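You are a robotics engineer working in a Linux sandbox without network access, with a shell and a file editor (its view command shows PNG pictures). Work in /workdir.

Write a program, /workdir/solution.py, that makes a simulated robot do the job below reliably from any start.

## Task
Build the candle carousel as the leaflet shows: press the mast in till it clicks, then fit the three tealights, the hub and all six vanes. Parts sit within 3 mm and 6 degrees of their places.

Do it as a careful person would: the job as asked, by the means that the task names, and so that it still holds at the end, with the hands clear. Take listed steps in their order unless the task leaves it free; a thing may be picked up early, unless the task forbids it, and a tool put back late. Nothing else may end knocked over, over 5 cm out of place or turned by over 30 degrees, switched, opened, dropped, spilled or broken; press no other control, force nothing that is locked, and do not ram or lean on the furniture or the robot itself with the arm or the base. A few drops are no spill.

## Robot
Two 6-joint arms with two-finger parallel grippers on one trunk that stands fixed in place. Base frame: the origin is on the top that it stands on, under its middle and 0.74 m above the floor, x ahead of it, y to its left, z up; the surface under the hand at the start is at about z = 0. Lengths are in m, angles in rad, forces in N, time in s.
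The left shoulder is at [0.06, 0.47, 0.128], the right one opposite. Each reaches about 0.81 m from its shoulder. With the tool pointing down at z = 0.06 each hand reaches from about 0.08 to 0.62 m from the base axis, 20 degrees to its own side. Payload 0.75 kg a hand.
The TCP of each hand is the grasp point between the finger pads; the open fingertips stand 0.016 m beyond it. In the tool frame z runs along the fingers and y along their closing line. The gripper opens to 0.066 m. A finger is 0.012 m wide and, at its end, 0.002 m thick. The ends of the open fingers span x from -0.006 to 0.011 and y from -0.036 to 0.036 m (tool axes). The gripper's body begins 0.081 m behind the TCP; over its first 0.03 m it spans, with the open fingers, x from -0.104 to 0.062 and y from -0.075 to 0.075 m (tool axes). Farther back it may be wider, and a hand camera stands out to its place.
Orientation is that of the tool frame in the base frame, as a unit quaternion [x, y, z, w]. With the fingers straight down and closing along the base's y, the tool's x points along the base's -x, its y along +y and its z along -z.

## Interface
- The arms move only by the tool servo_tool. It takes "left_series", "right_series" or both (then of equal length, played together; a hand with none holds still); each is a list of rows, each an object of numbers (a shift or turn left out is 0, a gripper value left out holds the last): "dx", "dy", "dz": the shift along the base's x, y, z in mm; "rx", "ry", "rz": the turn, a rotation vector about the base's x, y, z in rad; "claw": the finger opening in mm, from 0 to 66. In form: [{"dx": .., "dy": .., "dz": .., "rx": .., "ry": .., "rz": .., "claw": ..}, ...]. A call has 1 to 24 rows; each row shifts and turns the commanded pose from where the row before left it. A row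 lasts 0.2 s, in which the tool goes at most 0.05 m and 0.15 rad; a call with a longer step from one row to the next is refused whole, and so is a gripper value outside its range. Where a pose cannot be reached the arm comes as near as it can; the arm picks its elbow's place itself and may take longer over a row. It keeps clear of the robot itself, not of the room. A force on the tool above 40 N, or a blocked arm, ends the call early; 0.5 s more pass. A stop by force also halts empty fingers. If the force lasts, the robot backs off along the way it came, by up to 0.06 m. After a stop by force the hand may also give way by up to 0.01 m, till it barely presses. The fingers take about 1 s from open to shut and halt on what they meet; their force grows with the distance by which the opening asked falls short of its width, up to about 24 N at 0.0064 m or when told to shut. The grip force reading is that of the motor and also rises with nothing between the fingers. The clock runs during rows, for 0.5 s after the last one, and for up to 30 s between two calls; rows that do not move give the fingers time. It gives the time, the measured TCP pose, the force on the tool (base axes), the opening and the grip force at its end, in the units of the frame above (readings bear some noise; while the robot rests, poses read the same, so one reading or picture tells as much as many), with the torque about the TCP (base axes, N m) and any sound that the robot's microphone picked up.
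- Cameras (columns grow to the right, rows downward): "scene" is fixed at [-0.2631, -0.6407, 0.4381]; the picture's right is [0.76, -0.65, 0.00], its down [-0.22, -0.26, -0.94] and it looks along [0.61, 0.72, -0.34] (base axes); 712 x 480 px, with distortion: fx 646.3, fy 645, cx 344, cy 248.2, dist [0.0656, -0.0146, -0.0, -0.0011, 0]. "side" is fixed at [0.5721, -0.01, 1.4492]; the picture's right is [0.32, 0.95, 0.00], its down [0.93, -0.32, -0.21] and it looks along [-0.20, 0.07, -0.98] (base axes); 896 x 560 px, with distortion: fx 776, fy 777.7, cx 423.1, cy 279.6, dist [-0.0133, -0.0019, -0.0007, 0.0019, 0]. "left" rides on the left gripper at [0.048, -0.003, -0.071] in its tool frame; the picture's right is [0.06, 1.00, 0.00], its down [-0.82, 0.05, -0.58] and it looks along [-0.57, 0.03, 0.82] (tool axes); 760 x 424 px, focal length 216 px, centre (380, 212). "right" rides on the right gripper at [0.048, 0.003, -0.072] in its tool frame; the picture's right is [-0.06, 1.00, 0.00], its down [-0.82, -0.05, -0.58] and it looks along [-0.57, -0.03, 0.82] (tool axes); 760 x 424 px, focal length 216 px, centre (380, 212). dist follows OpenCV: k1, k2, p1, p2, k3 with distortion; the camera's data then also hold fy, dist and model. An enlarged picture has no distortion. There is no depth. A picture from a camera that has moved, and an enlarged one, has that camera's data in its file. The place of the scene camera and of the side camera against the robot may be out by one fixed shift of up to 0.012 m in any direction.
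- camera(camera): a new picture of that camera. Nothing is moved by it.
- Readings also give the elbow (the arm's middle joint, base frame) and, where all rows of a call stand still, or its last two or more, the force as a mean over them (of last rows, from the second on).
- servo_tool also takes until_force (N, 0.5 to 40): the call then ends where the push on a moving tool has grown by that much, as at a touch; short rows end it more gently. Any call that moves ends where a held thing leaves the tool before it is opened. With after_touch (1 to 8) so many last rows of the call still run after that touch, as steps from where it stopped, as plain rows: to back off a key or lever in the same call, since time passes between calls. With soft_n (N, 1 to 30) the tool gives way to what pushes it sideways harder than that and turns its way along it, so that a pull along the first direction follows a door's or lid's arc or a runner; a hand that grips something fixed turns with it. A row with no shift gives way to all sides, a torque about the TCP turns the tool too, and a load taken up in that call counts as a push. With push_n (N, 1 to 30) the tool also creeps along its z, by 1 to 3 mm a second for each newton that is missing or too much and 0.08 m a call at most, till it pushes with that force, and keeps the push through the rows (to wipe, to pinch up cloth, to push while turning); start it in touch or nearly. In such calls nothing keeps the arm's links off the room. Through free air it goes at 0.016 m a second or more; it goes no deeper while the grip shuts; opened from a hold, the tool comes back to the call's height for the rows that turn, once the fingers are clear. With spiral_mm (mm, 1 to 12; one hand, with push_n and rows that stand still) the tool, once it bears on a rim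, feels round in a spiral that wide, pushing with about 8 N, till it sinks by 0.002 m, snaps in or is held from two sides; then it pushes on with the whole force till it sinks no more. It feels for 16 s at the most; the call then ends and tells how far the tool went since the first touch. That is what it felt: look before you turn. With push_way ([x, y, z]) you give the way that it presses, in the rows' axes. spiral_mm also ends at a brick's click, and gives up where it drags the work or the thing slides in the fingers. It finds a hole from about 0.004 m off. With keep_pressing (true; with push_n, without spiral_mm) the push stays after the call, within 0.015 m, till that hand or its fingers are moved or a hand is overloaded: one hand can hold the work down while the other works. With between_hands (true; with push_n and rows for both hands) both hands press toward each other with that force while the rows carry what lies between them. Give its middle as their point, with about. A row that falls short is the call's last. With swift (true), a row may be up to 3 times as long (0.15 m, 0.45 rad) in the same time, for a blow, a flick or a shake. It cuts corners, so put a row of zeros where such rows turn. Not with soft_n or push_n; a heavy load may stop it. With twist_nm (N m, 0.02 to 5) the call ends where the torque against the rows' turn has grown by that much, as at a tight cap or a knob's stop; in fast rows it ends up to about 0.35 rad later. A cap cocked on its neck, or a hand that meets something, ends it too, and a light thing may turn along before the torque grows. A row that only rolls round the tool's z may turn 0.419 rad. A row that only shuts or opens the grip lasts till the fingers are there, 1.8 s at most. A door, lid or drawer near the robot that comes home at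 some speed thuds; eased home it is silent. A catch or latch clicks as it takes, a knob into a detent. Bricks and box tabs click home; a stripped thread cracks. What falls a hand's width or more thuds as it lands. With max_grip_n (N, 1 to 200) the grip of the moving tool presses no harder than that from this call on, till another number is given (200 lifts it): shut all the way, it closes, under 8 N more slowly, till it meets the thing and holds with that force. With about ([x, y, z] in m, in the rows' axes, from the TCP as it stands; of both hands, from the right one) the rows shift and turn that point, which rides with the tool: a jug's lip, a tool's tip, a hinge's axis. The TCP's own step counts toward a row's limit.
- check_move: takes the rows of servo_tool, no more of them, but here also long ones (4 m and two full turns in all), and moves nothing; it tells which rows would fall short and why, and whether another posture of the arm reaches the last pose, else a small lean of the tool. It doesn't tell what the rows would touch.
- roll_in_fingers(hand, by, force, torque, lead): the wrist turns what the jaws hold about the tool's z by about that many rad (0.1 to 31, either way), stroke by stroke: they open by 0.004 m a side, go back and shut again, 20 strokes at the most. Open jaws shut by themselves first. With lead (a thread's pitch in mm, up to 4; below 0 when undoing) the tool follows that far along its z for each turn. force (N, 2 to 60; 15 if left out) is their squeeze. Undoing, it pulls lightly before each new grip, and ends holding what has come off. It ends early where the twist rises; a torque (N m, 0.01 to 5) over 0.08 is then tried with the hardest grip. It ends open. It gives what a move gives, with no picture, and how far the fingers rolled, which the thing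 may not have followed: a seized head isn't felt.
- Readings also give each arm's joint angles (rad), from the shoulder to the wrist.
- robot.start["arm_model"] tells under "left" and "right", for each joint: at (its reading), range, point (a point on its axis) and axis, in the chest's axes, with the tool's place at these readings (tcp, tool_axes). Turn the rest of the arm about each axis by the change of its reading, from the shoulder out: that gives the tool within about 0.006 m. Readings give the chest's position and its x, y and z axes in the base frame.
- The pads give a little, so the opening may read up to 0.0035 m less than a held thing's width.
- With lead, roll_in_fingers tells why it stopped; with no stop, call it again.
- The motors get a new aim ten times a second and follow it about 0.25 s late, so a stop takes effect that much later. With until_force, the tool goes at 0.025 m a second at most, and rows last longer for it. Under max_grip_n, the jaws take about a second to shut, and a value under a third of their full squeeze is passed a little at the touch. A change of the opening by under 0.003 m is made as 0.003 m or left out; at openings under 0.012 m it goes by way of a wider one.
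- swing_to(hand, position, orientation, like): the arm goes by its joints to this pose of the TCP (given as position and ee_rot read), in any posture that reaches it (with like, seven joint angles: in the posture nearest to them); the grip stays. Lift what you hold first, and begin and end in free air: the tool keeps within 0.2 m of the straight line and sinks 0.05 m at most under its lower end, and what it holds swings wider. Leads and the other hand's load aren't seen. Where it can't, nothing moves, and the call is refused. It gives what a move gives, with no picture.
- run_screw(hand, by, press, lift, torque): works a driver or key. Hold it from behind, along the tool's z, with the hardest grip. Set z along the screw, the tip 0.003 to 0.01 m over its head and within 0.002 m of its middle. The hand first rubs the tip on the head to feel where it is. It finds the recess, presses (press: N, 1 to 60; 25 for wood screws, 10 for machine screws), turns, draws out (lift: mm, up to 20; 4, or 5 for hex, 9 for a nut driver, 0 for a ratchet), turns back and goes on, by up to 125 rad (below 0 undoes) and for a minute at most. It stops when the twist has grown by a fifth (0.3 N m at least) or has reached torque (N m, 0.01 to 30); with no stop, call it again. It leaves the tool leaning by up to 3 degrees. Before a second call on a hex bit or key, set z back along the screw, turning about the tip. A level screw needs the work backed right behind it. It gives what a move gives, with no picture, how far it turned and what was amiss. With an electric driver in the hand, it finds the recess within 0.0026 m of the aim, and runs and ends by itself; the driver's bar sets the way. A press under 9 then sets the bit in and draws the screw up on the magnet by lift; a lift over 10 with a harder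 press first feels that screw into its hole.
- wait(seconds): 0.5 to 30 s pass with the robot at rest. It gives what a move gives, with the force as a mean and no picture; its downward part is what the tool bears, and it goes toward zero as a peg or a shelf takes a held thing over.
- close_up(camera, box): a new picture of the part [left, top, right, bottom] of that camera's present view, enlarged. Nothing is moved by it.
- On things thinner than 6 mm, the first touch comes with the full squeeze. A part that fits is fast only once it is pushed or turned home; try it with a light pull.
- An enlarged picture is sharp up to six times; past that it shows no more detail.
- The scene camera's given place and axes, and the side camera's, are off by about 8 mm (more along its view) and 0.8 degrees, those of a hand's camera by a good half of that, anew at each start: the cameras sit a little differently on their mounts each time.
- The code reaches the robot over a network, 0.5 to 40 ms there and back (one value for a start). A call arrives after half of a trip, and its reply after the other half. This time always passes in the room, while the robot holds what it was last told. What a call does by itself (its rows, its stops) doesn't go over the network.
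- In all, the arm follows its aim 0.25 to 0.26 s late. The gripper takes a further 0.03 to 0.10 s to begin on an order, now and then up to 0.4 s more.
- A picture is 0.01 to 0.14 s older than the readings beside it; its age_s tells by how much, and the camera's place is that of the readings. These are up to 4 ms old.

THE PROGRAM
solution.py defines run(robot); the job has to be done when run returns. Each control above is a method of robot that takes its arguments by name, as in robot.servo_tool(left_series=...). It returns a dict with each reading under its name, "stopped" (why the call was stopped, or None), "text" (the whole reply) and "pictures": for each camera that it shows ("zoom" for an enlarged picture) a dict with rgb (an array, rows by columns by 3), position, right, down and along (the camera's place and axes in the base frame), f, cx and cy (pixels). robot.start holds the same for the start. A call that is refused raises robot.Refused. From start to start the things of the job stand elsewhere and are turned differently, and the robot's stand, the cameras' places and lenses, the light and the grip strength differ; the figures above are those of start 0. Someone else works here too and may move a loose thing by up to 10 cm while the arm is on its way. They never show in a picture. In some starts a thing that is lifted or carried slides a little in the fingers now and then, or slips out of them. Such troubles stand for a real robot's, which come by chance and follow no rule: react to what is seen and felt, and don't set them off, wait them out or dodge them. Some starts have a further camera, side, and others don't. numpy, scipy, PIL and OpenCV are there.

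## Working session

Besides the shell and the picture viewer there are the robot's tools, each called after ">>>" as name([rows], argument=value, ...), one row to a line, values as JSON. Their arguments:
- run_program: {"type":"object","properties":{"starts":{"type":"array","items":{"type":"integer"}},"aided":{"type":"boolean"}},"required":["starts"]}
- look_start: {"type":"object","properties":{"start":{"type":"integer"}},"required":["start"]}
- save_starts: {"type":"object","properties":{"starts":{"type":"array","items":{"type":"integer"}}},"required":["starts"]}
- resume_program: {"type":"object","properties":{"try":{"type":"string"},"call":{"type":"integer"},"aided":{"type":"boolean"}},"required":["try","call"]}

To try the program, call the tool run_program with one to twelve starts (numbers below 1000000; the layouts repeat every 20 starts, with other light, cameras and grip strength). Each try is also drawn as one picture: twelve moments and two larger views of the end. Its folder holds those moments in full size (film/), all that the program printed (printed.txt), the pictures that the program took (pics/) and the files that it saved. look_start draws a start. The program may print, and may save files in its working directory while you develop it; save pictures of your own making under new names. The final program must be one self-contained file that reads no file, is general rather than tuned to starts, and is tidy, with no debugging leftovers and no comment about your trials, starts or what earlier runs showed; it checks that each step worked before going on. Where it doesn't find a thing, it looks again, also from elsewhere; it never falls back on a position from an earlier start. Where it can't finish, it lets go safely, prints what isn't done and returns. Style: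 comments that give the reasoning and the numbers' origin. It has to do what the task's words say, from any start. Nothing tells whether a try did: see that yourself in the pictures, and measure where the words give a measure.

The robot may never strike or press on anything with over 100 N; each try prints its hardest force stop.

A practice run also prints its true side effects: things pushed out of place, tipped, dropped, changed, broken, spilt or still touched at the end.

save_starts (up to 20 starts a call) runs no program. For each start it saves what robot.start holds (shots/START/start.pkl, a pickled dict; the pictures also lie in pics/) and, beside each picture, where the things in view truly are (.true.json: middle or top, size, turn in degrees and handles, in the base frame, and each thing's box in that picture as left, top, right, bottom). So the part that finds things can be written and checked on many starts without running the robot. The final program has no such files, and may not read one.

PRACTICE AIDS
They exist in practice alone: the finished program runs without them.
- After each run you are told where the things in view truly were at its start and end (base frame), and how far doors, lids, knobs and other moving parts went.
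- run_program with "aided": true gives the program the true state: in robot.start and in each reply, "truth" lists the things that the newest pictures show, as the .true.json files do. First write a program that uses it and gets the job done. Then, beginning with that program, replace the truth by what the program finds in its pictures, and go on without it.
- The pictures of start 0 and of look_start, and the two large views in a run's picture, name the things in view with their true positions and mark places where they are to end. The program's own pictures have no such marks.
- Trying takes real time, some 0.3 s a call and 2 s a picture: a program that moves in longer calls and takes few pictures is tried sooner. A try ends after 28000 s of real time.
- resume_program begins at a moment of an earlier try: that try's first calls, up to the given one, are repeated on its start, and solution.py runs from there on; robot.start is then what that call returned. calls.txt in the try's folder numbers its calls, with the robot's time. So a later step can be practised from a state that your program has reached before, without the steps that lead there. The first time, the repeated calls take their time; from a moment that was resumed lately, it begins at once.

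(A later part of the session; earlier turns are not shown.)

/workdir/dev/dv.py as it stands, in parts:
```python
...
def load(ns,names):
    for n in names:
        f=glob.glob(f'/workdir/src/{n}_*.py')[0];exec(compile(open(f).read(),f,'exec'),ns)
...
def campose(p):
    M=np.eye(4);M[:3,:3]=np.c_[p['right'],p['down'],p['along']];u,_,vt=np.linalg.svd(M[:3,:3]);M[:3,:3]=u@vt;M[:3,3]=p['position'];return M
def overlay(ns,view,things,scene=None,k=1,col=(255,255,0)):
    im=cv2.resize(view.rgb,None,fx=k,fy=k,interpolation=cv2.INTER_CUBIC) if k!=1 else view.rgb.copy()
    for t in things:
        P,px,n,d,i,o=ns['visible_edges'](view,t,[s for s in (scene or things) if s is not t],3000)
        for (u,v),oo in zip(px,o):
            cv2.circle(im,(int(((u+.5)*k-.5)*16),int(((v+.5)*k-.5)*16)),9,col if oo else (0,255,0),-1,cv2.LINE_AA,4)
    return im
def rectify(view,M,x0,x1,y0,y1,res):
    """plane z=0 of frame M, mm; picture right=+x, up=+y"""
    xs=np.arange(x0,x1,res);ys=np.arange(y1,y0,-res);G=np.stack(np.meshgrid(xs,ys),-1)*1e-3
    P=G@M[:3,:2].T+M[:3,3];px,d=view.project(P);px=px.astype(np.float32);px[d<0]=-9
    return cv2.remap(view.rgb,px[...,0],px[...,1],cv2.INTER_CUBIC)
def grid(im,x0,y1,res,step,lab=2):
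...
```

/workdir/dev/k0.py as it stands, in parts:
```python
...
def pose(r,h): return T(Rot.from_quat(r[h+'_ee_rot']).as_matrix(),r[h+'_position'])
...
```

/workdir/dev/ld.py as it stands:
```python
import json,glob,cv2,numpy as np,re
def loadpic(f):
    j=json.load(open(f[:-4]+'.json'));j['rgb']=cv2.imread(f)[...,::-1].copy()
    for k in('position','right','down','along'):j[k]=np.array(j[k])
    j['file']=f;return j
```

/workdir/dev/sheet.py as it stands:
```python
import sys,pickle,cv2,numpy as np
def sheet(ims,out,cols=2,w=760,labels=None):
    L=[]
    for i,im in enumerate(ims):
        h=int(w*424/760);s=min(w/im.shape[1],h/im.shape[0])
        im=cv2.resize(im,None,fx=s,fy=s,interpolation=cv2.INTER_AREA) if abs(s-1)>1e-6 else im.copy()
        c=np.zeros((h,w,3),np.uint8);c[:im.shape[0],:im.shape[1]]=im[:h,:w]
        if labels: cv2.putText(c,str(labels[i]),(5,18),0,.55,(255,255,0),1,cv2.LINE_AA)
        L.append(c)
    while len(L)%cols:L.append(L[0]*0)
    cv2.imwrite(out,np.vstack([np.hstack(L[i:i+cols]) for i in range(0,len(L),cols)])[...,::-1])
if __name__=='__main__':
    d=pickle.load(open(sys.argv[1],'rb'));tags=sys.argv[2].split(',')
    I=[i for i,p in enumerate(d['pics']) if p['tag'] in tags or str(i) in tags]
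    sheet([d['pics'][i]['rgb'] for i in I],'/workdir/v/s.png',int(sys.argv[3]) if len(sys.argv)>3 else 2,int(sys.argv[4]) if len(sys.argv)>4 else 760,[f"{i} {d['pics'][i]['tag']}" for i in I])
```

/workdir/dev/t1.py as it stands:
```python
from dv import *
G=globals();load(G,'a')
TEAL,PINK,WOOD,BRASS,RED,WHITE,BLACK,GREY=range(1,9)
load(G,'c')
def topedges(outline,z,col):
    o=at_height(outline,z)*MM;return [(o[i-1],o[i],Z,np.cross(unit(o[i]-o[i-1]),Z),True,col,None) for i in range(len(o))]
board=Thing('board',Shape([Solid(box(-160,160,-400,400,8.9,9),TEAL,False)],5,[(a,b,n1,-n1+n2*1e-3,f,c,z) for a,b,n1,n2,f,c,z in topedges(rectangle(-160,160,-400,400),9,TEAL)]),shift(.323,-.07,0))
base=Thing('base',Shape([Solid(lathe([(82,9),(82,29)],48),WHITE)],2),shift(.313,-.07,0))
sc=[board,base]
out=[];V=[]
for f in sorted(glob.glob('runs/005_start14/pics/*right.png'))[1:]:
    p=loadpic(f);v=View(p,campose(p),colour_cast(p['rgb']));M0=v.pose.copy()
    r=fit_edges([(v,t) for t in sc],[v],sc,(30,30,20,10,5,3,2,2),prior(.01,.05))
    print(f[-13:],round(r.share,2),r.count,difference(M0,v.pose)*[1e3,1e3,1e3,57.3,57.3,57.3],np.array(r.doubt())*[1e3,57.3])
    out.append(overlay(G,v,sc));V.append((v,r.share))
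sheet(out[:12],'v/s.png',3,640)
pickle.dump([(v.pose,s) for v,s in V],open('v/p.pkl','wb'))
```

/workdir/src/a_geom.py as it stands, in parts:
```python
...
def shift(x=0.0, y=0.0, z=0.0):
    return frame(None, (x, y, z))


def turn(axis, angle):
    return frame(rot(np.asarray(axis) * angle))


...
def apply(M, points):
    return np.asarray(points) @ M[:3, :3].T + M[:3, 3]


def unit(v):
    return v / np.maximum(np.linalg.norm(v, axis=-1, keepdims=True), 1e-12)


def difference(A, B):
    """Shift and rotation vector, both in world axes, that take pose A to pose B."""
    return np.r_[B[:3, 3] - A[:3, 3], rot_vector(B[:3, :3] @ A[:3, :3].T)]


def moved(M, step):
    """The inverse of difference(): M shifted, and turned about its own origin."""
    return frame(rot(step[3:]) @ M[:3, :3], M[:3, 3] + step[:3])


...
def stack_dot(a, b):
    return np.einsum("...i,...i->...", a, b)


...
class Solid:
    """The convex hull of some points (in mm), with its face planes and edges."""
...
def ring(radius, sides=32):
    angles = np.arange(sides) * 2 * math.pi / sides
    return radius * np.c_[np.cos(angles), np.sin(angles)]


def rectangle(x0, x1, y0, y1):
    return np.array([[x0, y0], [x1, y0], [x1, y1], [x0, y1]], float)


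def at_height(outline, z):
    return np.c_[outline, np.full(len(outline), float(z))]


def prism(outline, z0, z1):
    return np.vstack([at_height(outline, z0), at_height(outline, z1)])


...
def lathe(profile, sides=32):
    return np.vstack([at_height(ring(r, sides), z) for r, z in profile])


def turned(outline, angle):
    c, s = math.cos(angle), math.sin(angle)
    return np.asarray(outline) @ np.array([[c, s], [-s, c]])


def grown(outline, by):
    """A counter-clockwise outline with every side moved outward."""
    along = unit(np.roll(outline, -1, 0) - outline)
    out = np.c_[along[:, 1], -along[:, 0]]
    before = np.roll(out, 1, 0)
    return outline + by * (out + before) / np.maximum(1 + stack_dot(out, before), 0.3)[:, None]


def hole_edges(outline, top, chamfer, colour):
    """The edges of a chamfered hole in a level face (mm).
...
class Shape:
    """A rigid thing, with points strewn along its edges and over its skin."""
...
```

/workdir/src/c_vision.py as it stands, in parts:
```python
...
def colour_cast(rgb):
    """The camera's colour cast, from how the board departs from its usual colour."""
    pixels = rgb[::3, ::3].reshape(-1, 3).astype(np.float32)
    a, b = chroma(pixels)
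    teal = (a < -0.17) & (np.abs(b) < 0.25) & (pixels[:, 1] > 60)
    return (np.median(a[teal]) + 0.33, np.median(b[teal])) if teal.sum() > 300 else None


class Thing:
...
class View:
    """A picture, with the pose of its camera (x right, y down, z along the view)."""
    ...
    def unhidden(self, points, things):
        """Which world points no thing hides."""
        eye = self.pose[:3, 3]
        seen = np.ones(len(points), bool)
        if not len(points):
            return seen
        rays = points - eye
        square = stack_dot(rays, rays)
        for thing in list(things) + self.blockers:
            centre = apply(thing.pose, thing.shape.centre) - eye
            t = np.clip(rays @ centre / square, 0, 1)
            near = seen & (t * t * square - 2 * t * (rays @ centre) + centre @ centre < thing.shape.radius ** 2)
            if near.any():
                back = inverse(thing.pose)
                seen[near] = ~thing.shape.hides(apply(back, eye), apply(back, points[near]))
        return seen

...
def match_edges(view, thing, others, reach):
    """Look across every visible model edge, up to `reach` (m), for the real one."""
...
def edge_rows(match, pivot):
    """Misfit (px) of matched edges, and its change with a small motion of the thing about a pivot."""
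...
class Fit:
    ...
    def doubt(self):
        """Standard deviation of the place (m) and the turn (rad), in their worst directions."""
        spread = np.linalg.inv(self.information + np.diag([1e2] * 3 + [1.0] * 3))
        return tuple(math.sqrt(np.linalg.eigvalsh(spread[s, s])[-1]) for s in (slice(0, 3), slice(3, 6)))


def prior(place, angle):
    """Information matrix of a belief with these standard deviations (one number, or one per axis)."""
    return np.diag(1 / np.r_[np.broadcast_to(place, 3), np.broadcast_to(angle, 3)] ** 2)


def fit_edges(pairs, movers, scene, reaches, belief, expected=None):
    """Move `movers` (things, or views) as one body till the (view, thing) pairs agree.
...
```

View /workdir/v/s.png

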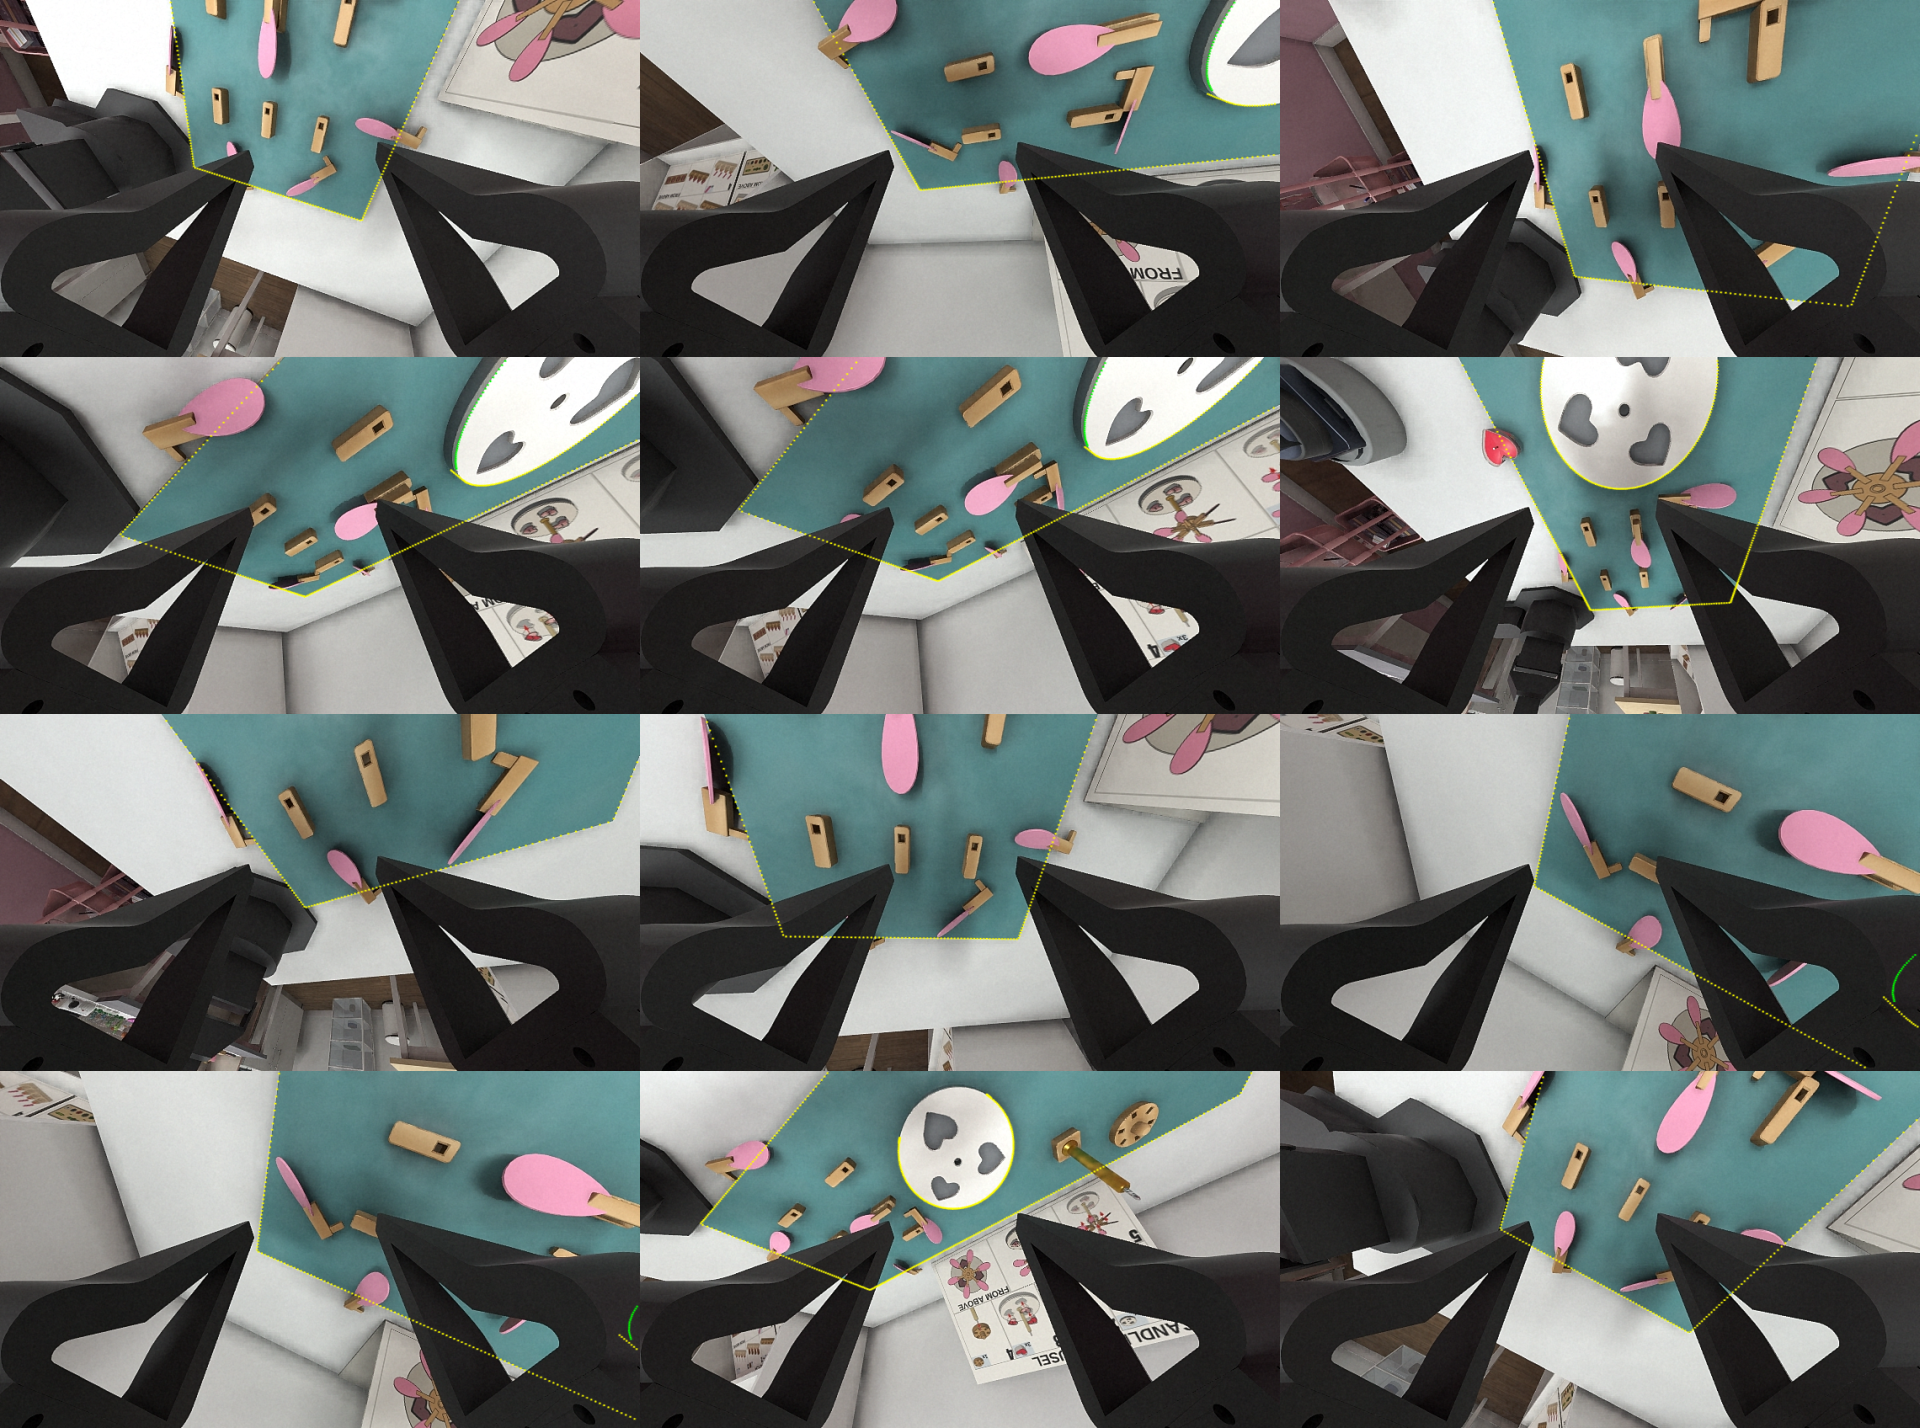

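```bash
cd /workdir; cat > dev/t2.py <<'E'
exec(open('/workdir/dev/t1.py').read().split('out=[]')[0])
V=[]
for f in sorted(glob.glob('runs/005_start14/pics/*right.png'))[1:]+sorted(glob.glob('runs/005_start14/pics/*left.png'))[1:]:
    p=loadpic(f);v=View(p,campose(p),colour_cast(p['rgb']))
    r=fit_edges([(v,t) for t in sc],[v],sc,(30,30,20,10,5,3,2,2),prior(.01,.05))
    if r.share>.65 and r.doubt()[0]<.001:V.append(v)
print(len(V))
def med(M,x0,x1,y0,y1,res,maxd=.3):
    S=[]
    for v in V:
        c=apply(M,np.array([x0+x1,y0+y1,0])/2e3)
        if np.linalg.norm(c-v.pose[:3,3])>maxd:continue
        a=rectify(v,M,x0,x1,y0,y1,res).astype(np.float32);a[a.max(2)<62]=np.nan;S.append(a)
    return grid(np.nan_to_num(np.nanmedian(S,0)).astype(np.uint8),x0,y1,res,5)
a=med(base.pose@shift(z=.029),-85,85,-85,85,.2)
b=med(board.pose@shift(z=.027),-125,100,-310,-120,.2235)
c=med(board.pose@shift(z=.027),45,95,125,175,.1)
cv2.imwrite('v/s.png',np.hstack([a[:850],b[:850]])[...,::-1])
E
python3 dev/t2.py 2>/dev/null
```

```text
33
```

View /workdir/v/s.png

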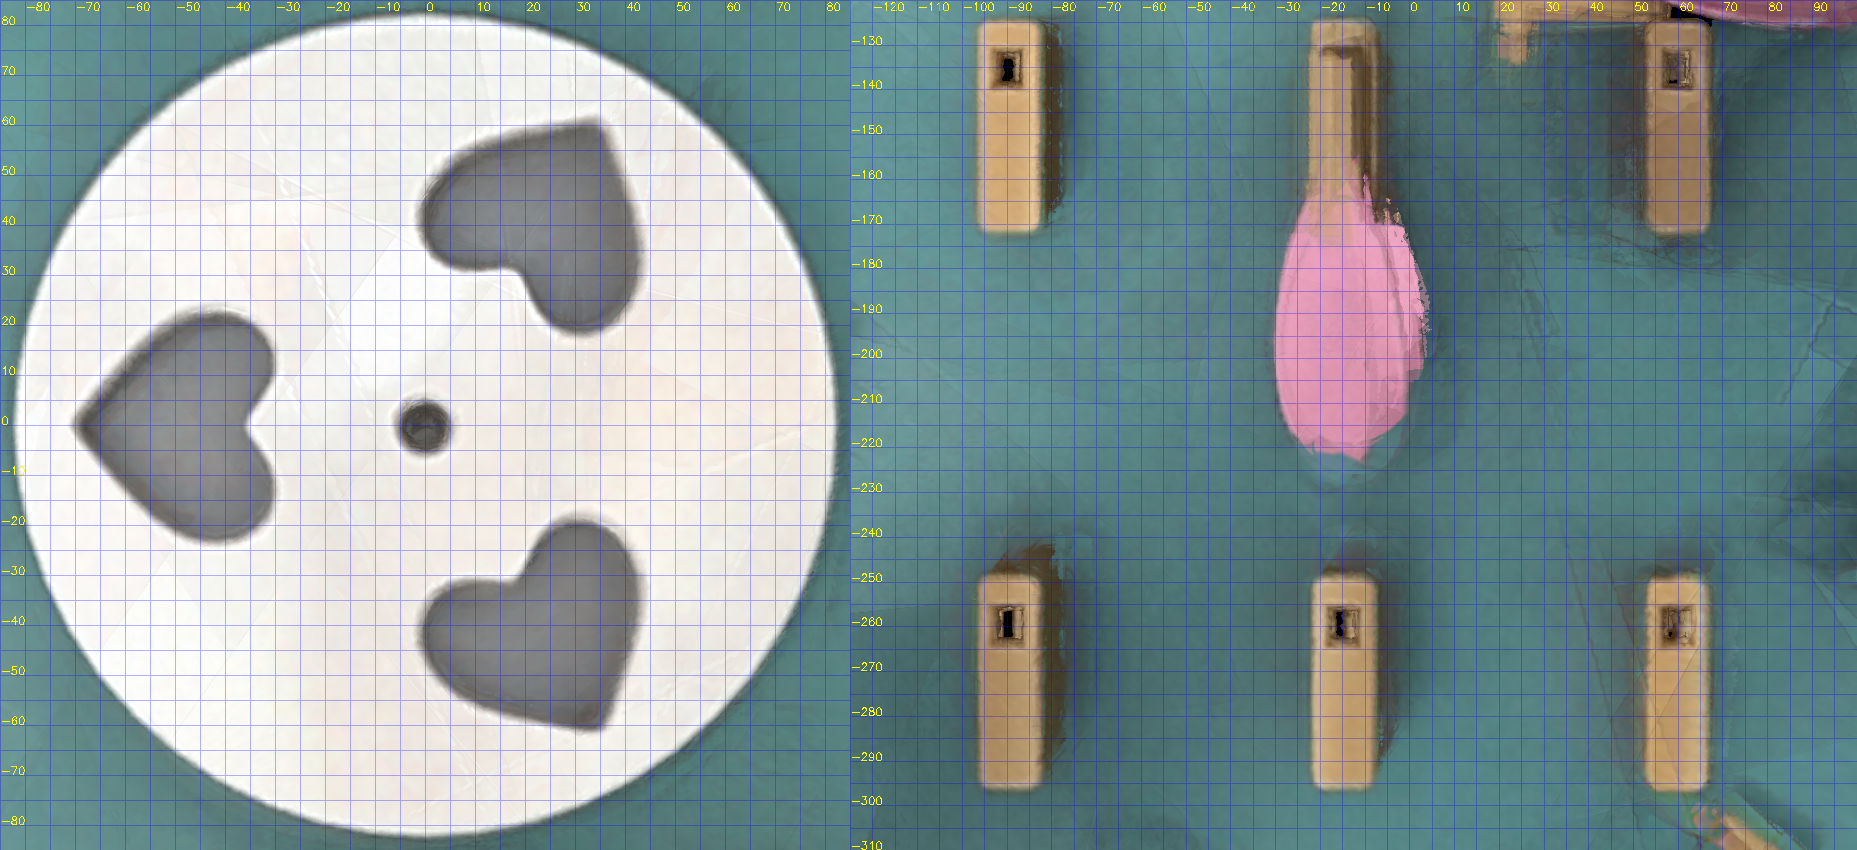

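```bash
cd /workdir; cat > dev/pm.py <<'E'
from dv import *
G=globals();load(G,'a')
TEAL,PINK,WOOD,BRASS,RED,WHITE,BLACK,GREY=range(1,9)
load(G,'c')
from scipy.spatial import cKDTree
def rounded(x0,x1,y0,y1,r):
    a=np.linspace(0,math.pi/2,4);arc=r*np.c_[np.cos(a),np.sin(a)]
    return np.vstack([turned(arc,k*math.pi/2)+c for k,c in enumerate([(x1-r,y1-r),(x0+r,y1-r),(x0+r,y0+r),(x1-r,y0+r)])])
def face_edges(outline,z,col):
    o=at_height(outline,z)*MM;return [(o[i-1],o[i],Z,unit(-Z+1e-2*np.cross(unit(o[i]-o[i-1]),Z)),False,col,None) for i in range(len(o))]
def capped(o,z0,z1,c): return np.vstack([prism(o,z0,z1-c),at_height(grown(o,-c),z1)])
P=dict(bw=7,b0=-37,b1=11,br=3,bc=.7,bz=27,bx0=-90,bx1=-15,bx2=60,by0=-135,by1=-260,hx=2.8,hy=3.8,hc=1.,sw=15,sr=4,sz=25,sc=.8,
 baseR=82,basec=.3,holeR=5.3,holec=1.5,pc=1.2,
 v0=-5,v1=33,vw=3.5,vh=16,vc=.4,pgx=3.5,pgy=2.5,pgl=15,pgc=1.,l0=24,lz=9,lp=5,lr=30,ll=62,lw=16,lk=.25,lk2=0,lt=1.,ly=0,
 hR=28,hh=14,hcf=.8,kR=7,kh=29,kR2=6,kh2=32,kR3=4,slr=21,slx=3.8,sly=2.8,slc=1.,
 mR=6,mtop=130,mc=1,nR=1.5,cR=11,cz0=12,cz1=14,cz2=18)
HALF=np.array([(20.3,0),(17.5,4),(13,9),(8.5,13.7),(3.5,18.3),(-1.5,21.5),(-7,22.8),(-12.5,22),(-17,18.7),(-19.6,14),(-19.4,9),(-17,4.3),(-14.3,0)])
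for i in range(len(HALF)):P[f'pk{i}']=0.;P[f'te{i}']=0.
P.update(tez=16,teg=-1.5)
def heart(p,key,g=0):
    o=np.vstack([HALF,HALF[-2:0:-1]*[1,-1]]);n=grown(o,1)-o;d=np.array([p[f'{key}{i}'] for i in range(len(HALF))]);d=np.r_[d,d[-2:0:-1]]
    return o+n*(d+g)[:,None]
def mk_board(p):
    S=[Solid(box(-160,160,-400,400,0,9),TEAL,False)];E=face_edges(rectangle(-160,160,-400,400),9,TEAL)
    return Shape(S,5,E)
def mk_blocks(p):
    S=[];E=[]
    for x in(p['bx0'],p['bx1'],p['bx2']):
        for y in(p['by0'],p['by1']):
            S.append(Solid(capped(rounded(-p['bw'],p['bw'],p['b0'],p['b1'],p['br'])+[x,y],9,p['bz'],p['bc']),WOOD))
            E+=hole_edges(rectangle(-p['hx'],p['hx'],-p['hy'],p['hy'])+[x,y],p['bz'],p['hc'],WOOD)
    w=p['sw'];S.append(Solid(capped(rounded(-w,w,-w,w,p['sr'])+[70,150],9,p['sz'],p['sc']),WOOD))
    return Shape(S,1.5,E)
def mk_base(p):
    E=hole_edges(ring(p['holeR'],20),20,p['holec'],WHITE)
    for k in range(3):E+=hole_edges(turned(heart(p,'pk')+[50,0],math.pi+k*2*math.pi/3),20,p['pc'],WHITE)
    return Shape([Solid(lathe([(p['baseR'],0),(p['baseR'],20)],48),WHITE)],2,E)
def mk_vane(p):
    t=np.arange(28)*2*math.pi/28
    o=np.c_[p['ll']/2*(1-np.cos(t)),p['lw']*np.sin(t)*(1-p['lk']*np.cos(t)+p['lk2']*np.cos(2*t))]
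    M=shift(p['l0'],p['ly'],p['lz'])@turn(Y,-p['lp']*DEG)@turn(X,p['lr']*DEG)
    r=rectangle(-p['pgx'],p['pgx'],-p['pgy'],p['pgy'])
    return Shape([Solid(box(p['v0'],p['v1'],-p['vw'],p['vw'],0,p['vh']),WOOD),Solid(np.vstack([prism(r,-p['pgl']+p['pgc'],1),at_height(grown(r,-p['pgc']),-p['pgl'])]),WOOD),Solid(apply(M,prism(o,-p['lt'],p['lt'])),PINK)],1.)
def mk_hub(p):
    E=[]
    for k in range(6):E+=hole_edges(turned(rectangle(p['slr']-p['slx'],p['slr']+p['slx'],-p['sly'],p['sly']),k*math.pi/3),p['hh'],p['slc'],WOOD)
    return Shape([Solid(lathe([(p['hR'],0),(p['hR'],p['hh']-p['hcf']),(p['hR']-p['hcf'],p['hh'])],48),WOOD),Solid(lathe([(p['kR'],5),(p['kR'],p['kh']),(p['kR2'],p['kh2']),(p['kR3'],34)],24),WOOD)],1.,E)
def mk_mast(p):
    return Shape([Solid(lathe([(p['mR'],14),(p['mR'],p['mtop']-p['mc']),(p['mR']-p['mc'],p['mtop'])],24),BRASS),Solid(lathe([(p['cR'],p['cz0']),(p['cR'],p['cz1']),(p['mR'],p['cz2'])],24),BRASS),Solid(lathe([(p['nR'],129),(p['nR'],147),(.3,150)],12),GREY)],1.5)
def bundle(p,keys,things,mk,groups,pairs,free_things,scene,reach,damp=.3):
    """groups: list of lists of views that move together"""
    ms=[m for m in(match_edges(v,t,[s for s in scene if s is not t],reach*MM) for v,t in pairs) if m]
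    gi={id(v):i for i,g in enumerate(groups) for v in g};n=len(keys)+6*len(groups)+6*len(free_things)
    D={}
    for t in things:
        if t.name in D:continue
        D[t.name]={}
        for j,k in enumerate(keys):
            if k not in mk[t.name][1]:continue
            s=mk[t.name][0]({**p,k:p[k]+(.002 if k.startswith('lk') else .03)});tr=cKDTree(np.c_[s.points,s.normal1*3e-3+s.normal2*3e-3])
            o=t.shape;dd,i=tr.query(np.c_[o.points,o.normal1*3e-3+o.normal2*3e-3]);d=s.points[i]-o.points;d-=s.along[i]*stack_dot(d,s.along[i])[:,None]
            d[np.linalg.norm(d,axis=1)>1.5e-4]=0
            D[t.name][j]=(cKDTree(o.points),d/(.002 if k.startswith('lk') else .03))
    rows=[];res=[];wt=[];sp=[]
    for m in ms:
        v,t=m['view'],m['thing'];r,Jt=edge_rows(m,t.pose[:3,3]);A=np.zeros((len(r),n))
        for j,(tr,d) in D.get(t.name,{}).items(): A[:,j]=stack_dot(Jt[:,:3],d[tr.query(m['local'])[1]]@t.pose[:3,:3].T)
        if id(v) in gi:o=len(keys)+6*gi[id(v)];A[:,o:o+6]=-edge_rows(m,v.pose[:3,3])[1]
        if t in free_things:o=len(keys)+6*len(groups)+6*free_things.index(t);A[:,o:o+6]=Jt
        rows.append(A);res.append(r);wt.append(m['weight']/(.35**2+(.05*MM*v.f/m['depth'])**2));sp.append(m['span'])
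    A=np.vstack(rows);r=np.concatenate(res);w0=np.concatenate(wt);sp=np.concatenate(sp);x=np.zeros(n)
    lam=np.r_[[damp*(1000 if k.startswith('lk') else 10) for k in keys],([1e5]*3+[1e3]*3)*(len(groups)+len(free_things))]
    for nar in(1,.7,.5,.5):
        w=w0*np.clip(1-((r-A@x)/np.maximum(sp*nar,1.2))**2,0,1)**2
        H=A.T@(A*w[:,None])+np.diag(lam);x=np.linalg.solve(H,A.T@(w*r))
    for j,k in enumerate(keys):p[k]+=x[j]
    o=len(keys)
    for g in groups:
        M=moved(g[0].pose,x[o:o+6]);o+=6
        for v in g:v.pose=M
    for t in free_things:t.pose=moved(t.pose,x[o:o+6]);o+=6
    cache={}
    for t in things:
        if t.name not in cache:cache[t.name]=mk[t.name][0](p)
        t.shape=cache[t.name]
    return np.sqrt(np.diag(np.linalg.inv(H)))[:len(keys)]*2.5
KB='bw b0 b1 br bc bz bx0 bx1 bx2 by0 by1 hx hy hc sw sr sz sc'.split()
KBASE='baseR holeR holec pc'.split()+[f'pk{i}' for i in range(len(HALF))]
KV='v0 v1 vw vh pgx pgy pgl pgc l0 lz lp lr ll lw lk lk2 lt ly'.split()
KH='hR hh hcf kR kh kR2 kh2 kR3 slr slx sly slc'.split()
KM='mR mtop mc nR cR cz0 cz1 cz2'.split()
MK={'blocks':(mk_blocks,KB),'base':(mk_base,KBASE),'vane':(mk_vane,KV),'hub':(mk_hub,KH),'mast':(mk_mast,KM)}
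def world(bx,by):
    return [Thing('board',mk_board(P),shift(bx,by,0)),Thing('blocks',mk_blocks(P),shift(bx,by,0)),Thing('base',mk_base(P),shift(bx-.01,by,.009))]
def showp(keys,s): print(' '.join(f'{k}={P[k]:.2f}({e:.2f})' for k,e in zip(keys,s)))
E
cat > dev/t3.py <<'E'
from pm import *
d=pickle.load(open('runs/004_start4/data.pkl','rb'))
sc=world(.373,-.02);groups=[];out=[]
for i,p in enumerate(d['pics']):
    if p['box'] is None:
        cast=colour_cast(p['rgb']);v=View(p,campose(p),cast);M0=v.pose.copy();best=None
        for w in [(0,0,0),(3,0,0),(-3,0,0),(0,3,0),(0,-3,0)]:
            v.pose=moved(M0,np.r_[0,0,0,np.array(w)*DEG])
            r=fit_edges([(v,t) for t in sc],[v],sc,(20,15,10,5,3,2,2),prior(.008,.05),M0)
            if best is None or r.share>best[0].share:best=(r,v.pose)
        r,v.pose=best
        print(i,p['tag'],round(r.share,2),r.count,difference(M0,v.pose)*[1e3,1e3,1e3,57.3,57.3,57.3],np.array(r.doubt())*[1e3,57.3])
        groups.append([v]);out.append(overlay(G,v,sc))
    else: v=View(p,groups[-1][0].pose,cast);groups[-1].append(v)
    v.i=i;v.tag=p['tag']
pickle.dump({g[0].i:g[0].pose for g in groups},open('v/p4.pkl','wb'))
sheet(out,'v/s.png',4,480,[g[0].i for g in groups])
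E
python3 dev/t3.py
```

```text
0 vane_full 0.44 530 [-2.547 -6.753 11.667 -3.328  1.112  4.123] [0.329 0.081]
2 vane_full 0.66 572 [-1.392 -6.05   5.847 -4.299 -1.763  2.983] [0.284 0.065]
4 vane_full 0.66 1014 [-5.169 -9.775  3.34  -0.828  0.183  6.117] [0.233 0.059]
6 vane_full 0.55 365 [-0.519  1.256 15.431 -3.383  0.838  2.84 ] [0.48  0.121]
8 vane_full 0.61 970 [11.399 -6.259 13.739 -3.988  0.933  4.3  ] [0.228 0.047]
10 vane_full 0.62 1038 [ 5.713 -4.562  3.98  -1.921 -0.273  5.912] [0.211 0.048]
12 vane_full 0.41 957 [ 4.708 -3.314  7.18  -2.353 -2.505  5.231] [0.216 0.057]
14 vane_full 0.28 958 [ -7.483  -4.194 -15.553   1.767   2.95    0.888] [0.574 0.102]
16 vside_full 0.28 1029 [10.783 -8.722  1.65  -0.441  0.536  5.6  ] [0.388 0.094]
18 vside_full 1.0 92 [14.946  7.642  4.671 -1.727  1.078  4.117] [1.525 0.532]
20 base_full 0.7 564 [ 8.787 -9.378 -3.058 -1.551 -1.658  5.523] [0.173 0.069]
24 base_full 0.82 517 [ 5.239 -5.041 -7.387  0.048 -2.242  5.166] [0.261 0.086]
28 base_full 0.74 530 [ 8.422 -7.993  2.887 -2.295 -1.422  5.643] [0.206 0.063]
32 tea_full 0.43 443 [  8.57  -10.315  -1.67   -0.612  -1.329   6.118] [0.341 0.131]
34 tea_full 0.49 185 [ -2.424 -15.82   -6.022   1.719  -1.283   3.004] [2.046 0.238]
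36 leaf_full 0.85 519 [10.412 -9.589  0.663 -3.264 -1.308  4.45 ] [0.382 0.09 ]
41 hub_full 0.66 1035 [-0.193 -1.004 -3.354  2.32   2.339  0.897] [0.384 0.061]
43 hub_full 0.57 729 [ 3.144 -2.635 -0.581  1.22   3.745 -1.261] [0.411 0.097]
45 hub_full 0.59 398 [ 5.945 -4.439 -3.76   0.423  2.843 -0.161] [0.332 0.084]
47 mast_full 0.67 233 [ 17.798 -10.309 -13.051   0.463  -5.161   5.045] [1.152 0.26 ]
```

```bash
cd /workdir; cat > dev/t4.py <<'E'
from pm import *
# fixed things from the wide pictures of start 14 (both arms)
sc=world(.323,-.07);V=[]
for f in sorted(glob.glob('runs/005_start14/pics/*right.png'))[1:]+sorted(glob.glob('runs/005_start14/pics/*left.png'))[1:]:
    p=loadpic(f);v=View(p,campose(p),colour_cast(p['rgb']));M0=v.pose.copy()
    fit_edges([(v,t) for t in sc[::2]],[v],sc,(30,30,20,10),prior(.01,.05))
    r=fit_edges([(v,t) for t in sc],[v],sc,(8,5,3,2,2),prior(.01,.05),M0)
    if r.share>.5 and r.doubt()[0]<.001:V.append(v)
print(len(V))
keys=KB+KBASE
for reach in(2,1.5,1,1):
    s=bundle(P,keys,sc[1:],MK,[[v] for v in V],[(v,t) for v in V for t in sc],[sc[2]],sc,reach)
showp(keys,s);print(sc[2].pose)
pickle.dump(P,open('v/P.pkl','wb'))
E
python3 dev/t4.py
cat > dev/t5.py <<'E'
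from pm import *
P.update(pickle.load(open('v/P.pkl','rb')))
d=pickle.load(open('runs/004_start4/data.pkl','rb'));ps=pickle.load(open('v/p4.pkl','rb'))
sc=world(.373,-.02);groups=[];VV={}
for i,p in enumerate(d['pics']):
    if p['box'] is None:
        cast=colour_cast(p['rgb']);v=View(p,ps[i],cast);groups.append([v])
    else: v=View(p,groups[-1][0].pose,cast);groups[-1].append(v)
    v.i=i;v.tag=p['tag'];VV[i]=v
if __name__=='__main__':
    vs=[Thing('vane',mk_vane(P),shift(.358,y,.027)@turn(Z,-90*DEG)) for y in(-.28,-.155)]
    hub=Thing('hub',mk_hub(P),shift(.436,.206,.009)@turn(Z,144*DEG));mast=Thing('mast',mk_mast(P),shift(.443,.13,.013))
    al=sc+vs+[hub,mast]
    sheet([overlay(G,VV[i],al) for i in(1,3,5,9,11,13,42,44,46)],'v/s.png',3,640)
E
python3 dev/t5.py
```

```text
45
bw=6.91(0.02) b0=-36.74(0.06) b1=10.89(0.06) br=3.08(0.09) bc=1.02(0.25) bz=27.24(0.23) bx0=-90.11(0.04) bx1=-15.07(0.04) bx2=59.95(0.05) by0=-135.25(0.08) by1=-260.25(0.09) hx=3.01(0.03) hy=4.06(0.04) hc=1.20(0.24) sw=17.26(0.06) sr=5.60(0.26) sz=26.40(0.55) sc=-0.44(0.59) baseR=82.01(0.03) holeR=4.97(0.05) holec=1.04(0.09) pc=0.46(0.04) pk0=0.09(0.13) pk1=0.23(0.08) pk2=0.35(0.07) pk3=0.59(0.07) pk4=0.65(0.07) pk5=0.43(0.07) pk6=0.33(0.07) pk7=0.52(0.07) pk8=0.82(0.07) pk9=0.39(0.07) pk10=-0.02(0.07) pk11=-0.44(0.07) pk12=-0.26(0.09)
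[[ 1.     0.    -0.001  0.313]
 [-0.     1.     0.001 -0.07 ]
 [ 0.001 -0.001  1.     0.01 ]
 [ 0.     0.     0.     1.   ]]
```

View /workdir/v/s.png

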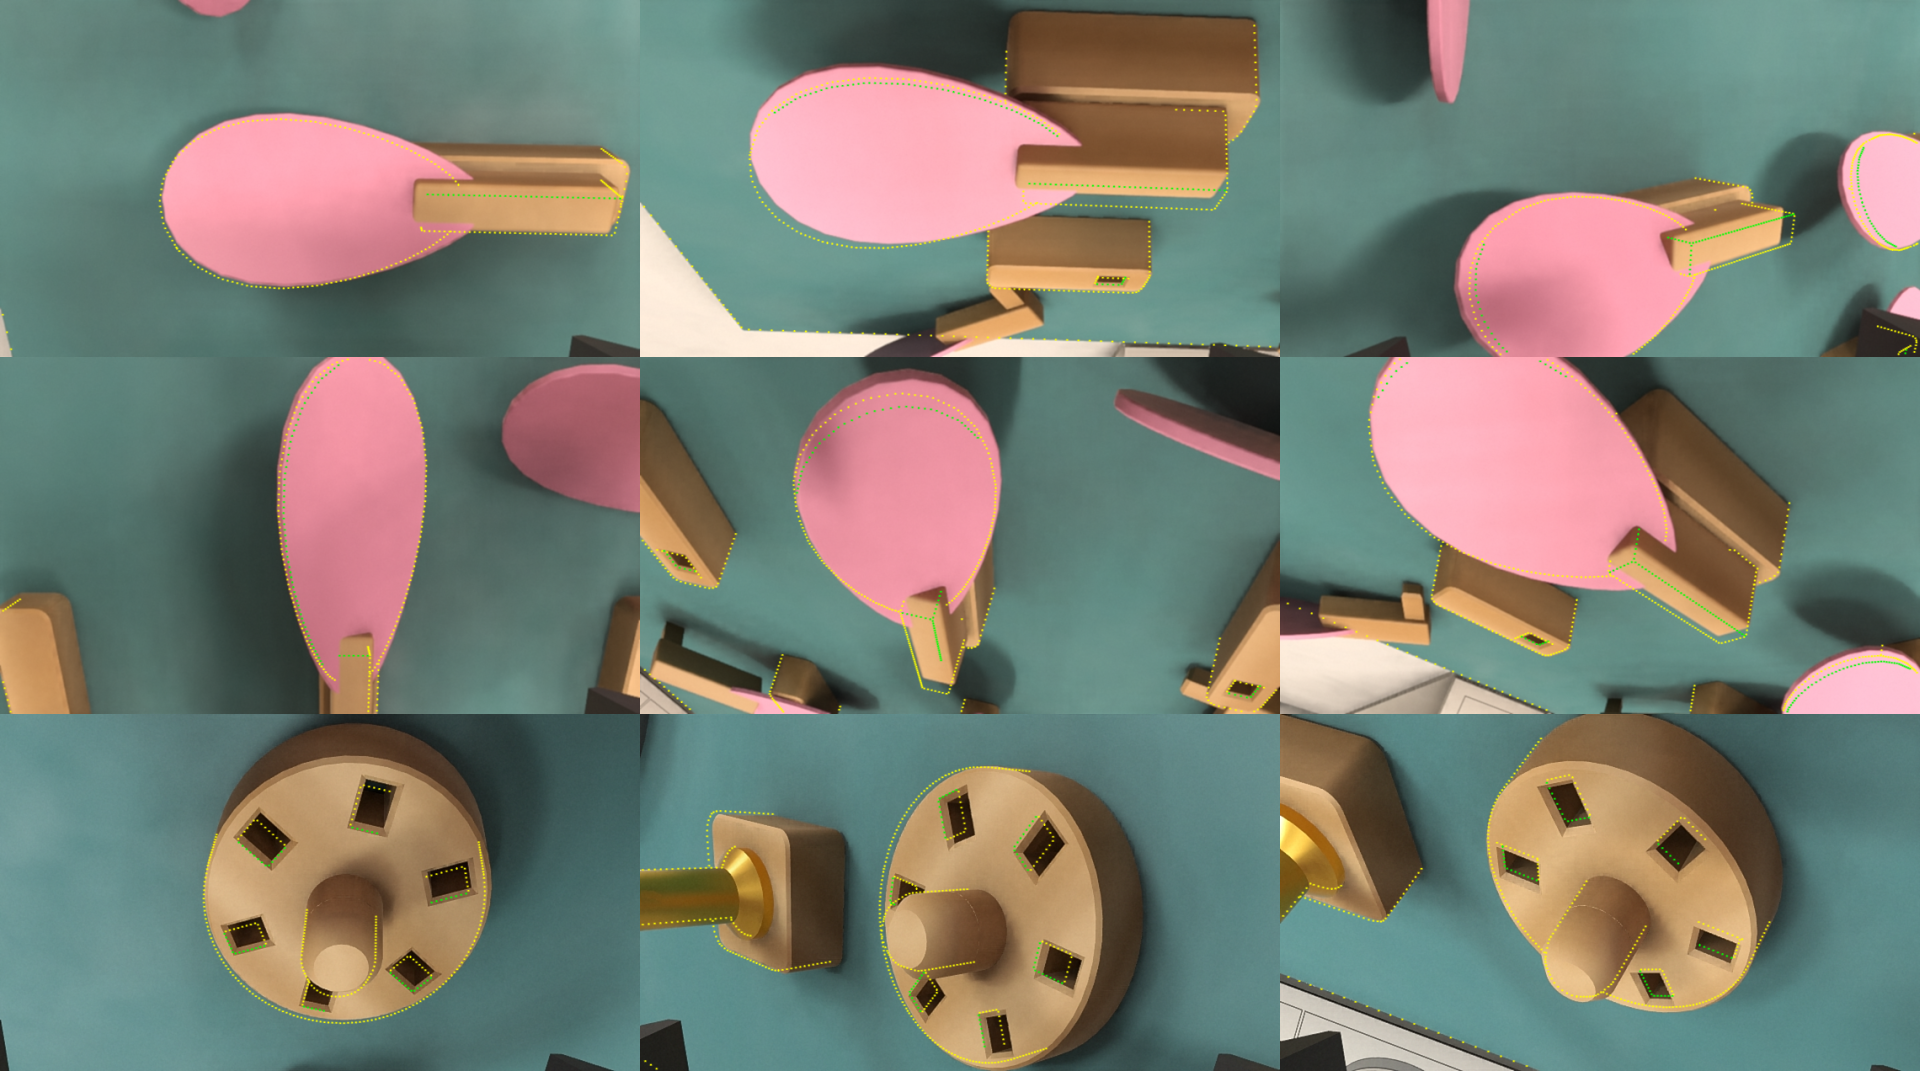

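```bash
cd /workdir; python3 - <<'E'
s=open('src/c_vision.py').read()
s=s.replace("""        rays = points - eye
        square = stack_dot(rays, rays)
        for thing""","""        # Stop a little short, or what a thing rests on would hide the edges that touch it.
        points = points + 1.5 * MM * unit(eye - points)
        rays = points - eye
        square = stack_dot(rays, rays)
        for thing""")
open('src/c_vision.py','w').write(s)
E
cat > dev/t6.py <<'E'
from t5 import *
P.update(vh=14,lz=8,l0=21,ll=65,sw=16,sc=1,sz=25,sr=4,bc=1,hc=1,bz=27,pc=1.2,holec=1.5,lp=4)
sc=world(.373,-.02)
vs=[Thing('vane',mk_vane(P),shift(.358,y,.027)@turn(Z,-90*DEG)) for y in(-.28,-.155)]
hub=Thing('hub',mk_hub(P),shift(.436,.206,.009)@turn(Z,144*DEG));mast=Thing('mast',mk_mast(P),shift(.443,.13,.013))
v3=Thing('vane',mk_vane(P),shift(.281,-.352,.019)@turn(Z,-17*DEG)@turn(X,80*DEG)@shift(-.040,0,-.0025))
al=sc+vs+[hub,mast,v3]
gs=[g for g in groups if g[0].i not in(14,18,34,47)]
views=[v for g in gs for v in g if v.i not in(38,)]
for g in gs:
    if g[0].i==16: fit_edges([(v,t) for v in g for t in sc],g,al,(8,5,3,2),prior(.005,.03))
best=None
for roll in(80,-80):
    v3.pose=shift(.281,-.352,.019)@turn(Z,-17*DEG)@turn(X,roll*DEG)@shift(-.040,0,-.0025)
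    r=fit_edges([(VV[i],v3) for i in(0,2,4,8,10,12,16,17)],[v3],al,(6,4,3,2,1),prior(.01,.2));print(roll,r.share)
    if best is None or r.share>best[0]:best=(r.share,v3.pose)
v3.pose=best[1]
keys=KB+KBASE+KV+KH+KM
for reach in(3,2,1.5,1,.8,.6,.6):
    s=bundle(P,keys,al[1:],MK,gs,[(v,t) for v in views for t in al],[hub,v3,sc[2]],al,reach)
showp(keys,s);print(hub.pose[:3,3]*1e3,sc[2].pose[:3,3]*1e3,v3.pose)
pickle.dump(P,open('v/P2.pkl','wb'));pickle.dump({g[0].i:g[0].pose for g in groups},open('v/p4b.pkl','wb'))
sheet([overlay(G,VV[i],al) for i in(1,3,5,17,11,13,42,44,46,22,26,31)],'v/s.png',3,640)
E
time python3 dev/t6.py
```

```text
80 0.15268065268065267
-80 0.41228070175438597
bw=6.90(0.02) b0=-37.01(0.09) b1=11.02(0.10) br=2.88(0.09) bc=0.74(0.11) bz=25.96(0.07) bx0=-89.95(0.04) bx1=-14.86(0.03) bx2=60.42(0.04) by0=-135.16(0.14) by1=-260.45(0.11) hx=2.80(0.05) hy=3.83(0.07) hc=1.24(0.10) sw=16.28(0.05) sr=2.77(0.17) sz=26.47(0.08) sc=-0.91(0.08) baseR=82.26(0.04) holeR=5.19(0.02) holec=1.21(0.04) pc=1.13(0.03) pk0=-0.03(0.10) pk1=-0.05(0.06) pk2=0.08(0.06) pk3=0.29(0.06) pk4=0.31(0.06) pk5=0.11(0.06) pk6=0.29(0.05) pk7=0.40(0.05) pk8=0.56(0.04) pk9=-0.01(0.05) pk10=-0.53(0.06) pk11=-1.43(0.06) pk12=-0.66(0.06) v0=-4.39(0.08) v1=35.47(0.09) vw=4.44(0.01) vh=12.43(0.04) pgx=3.99(0.13) pgy=2.10(0.12) pgl=15.81(0.40) pgc=1.36(0.55) l0=20.73(0.12) lz=10.00(0.04) lp=-0.08(0.04) lr=31.42(0.07) ll=65.97(0.11) lw=16.43(0.03) lk=0.30(0.00) lk2=-0.00(0.00) lt=0.83(0.02) ly=0.07(0.02) hR=28.12(0.03) hh=14.68(0.11) hcf=0.97(0.13) kR=7.54(0.03) kh=30.50(0.10) kR2=4.90(0.24) kh2=33.67(0.21) kR3=3.70(0.89) slr=20.61(0.02) slx=3.71(0.02) sly=2.75(0.01) slc=1.28(0.11) mR=6.28(0.02) mtop=129.87(0.14) mc=2.15(0.29) nR=2.48(0.17) cR=10.93(0.05) cz0=14.23(0.07) cz1=16.76(0.16) cz2=21.62(0.22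)
[436.043 206.4     9.941] [362.833 -20.482   9.276] [[ 0.951  0.166  0.262  0.241]
 [-0.286  0.143  0.947 -0.343]
 [ 0.119 -0.976  0.184  0.014]
 [ 0.     0.     0.     1.   ]]
real	0m27.774s
user	0m34.852s
sys	0m0.783s
```

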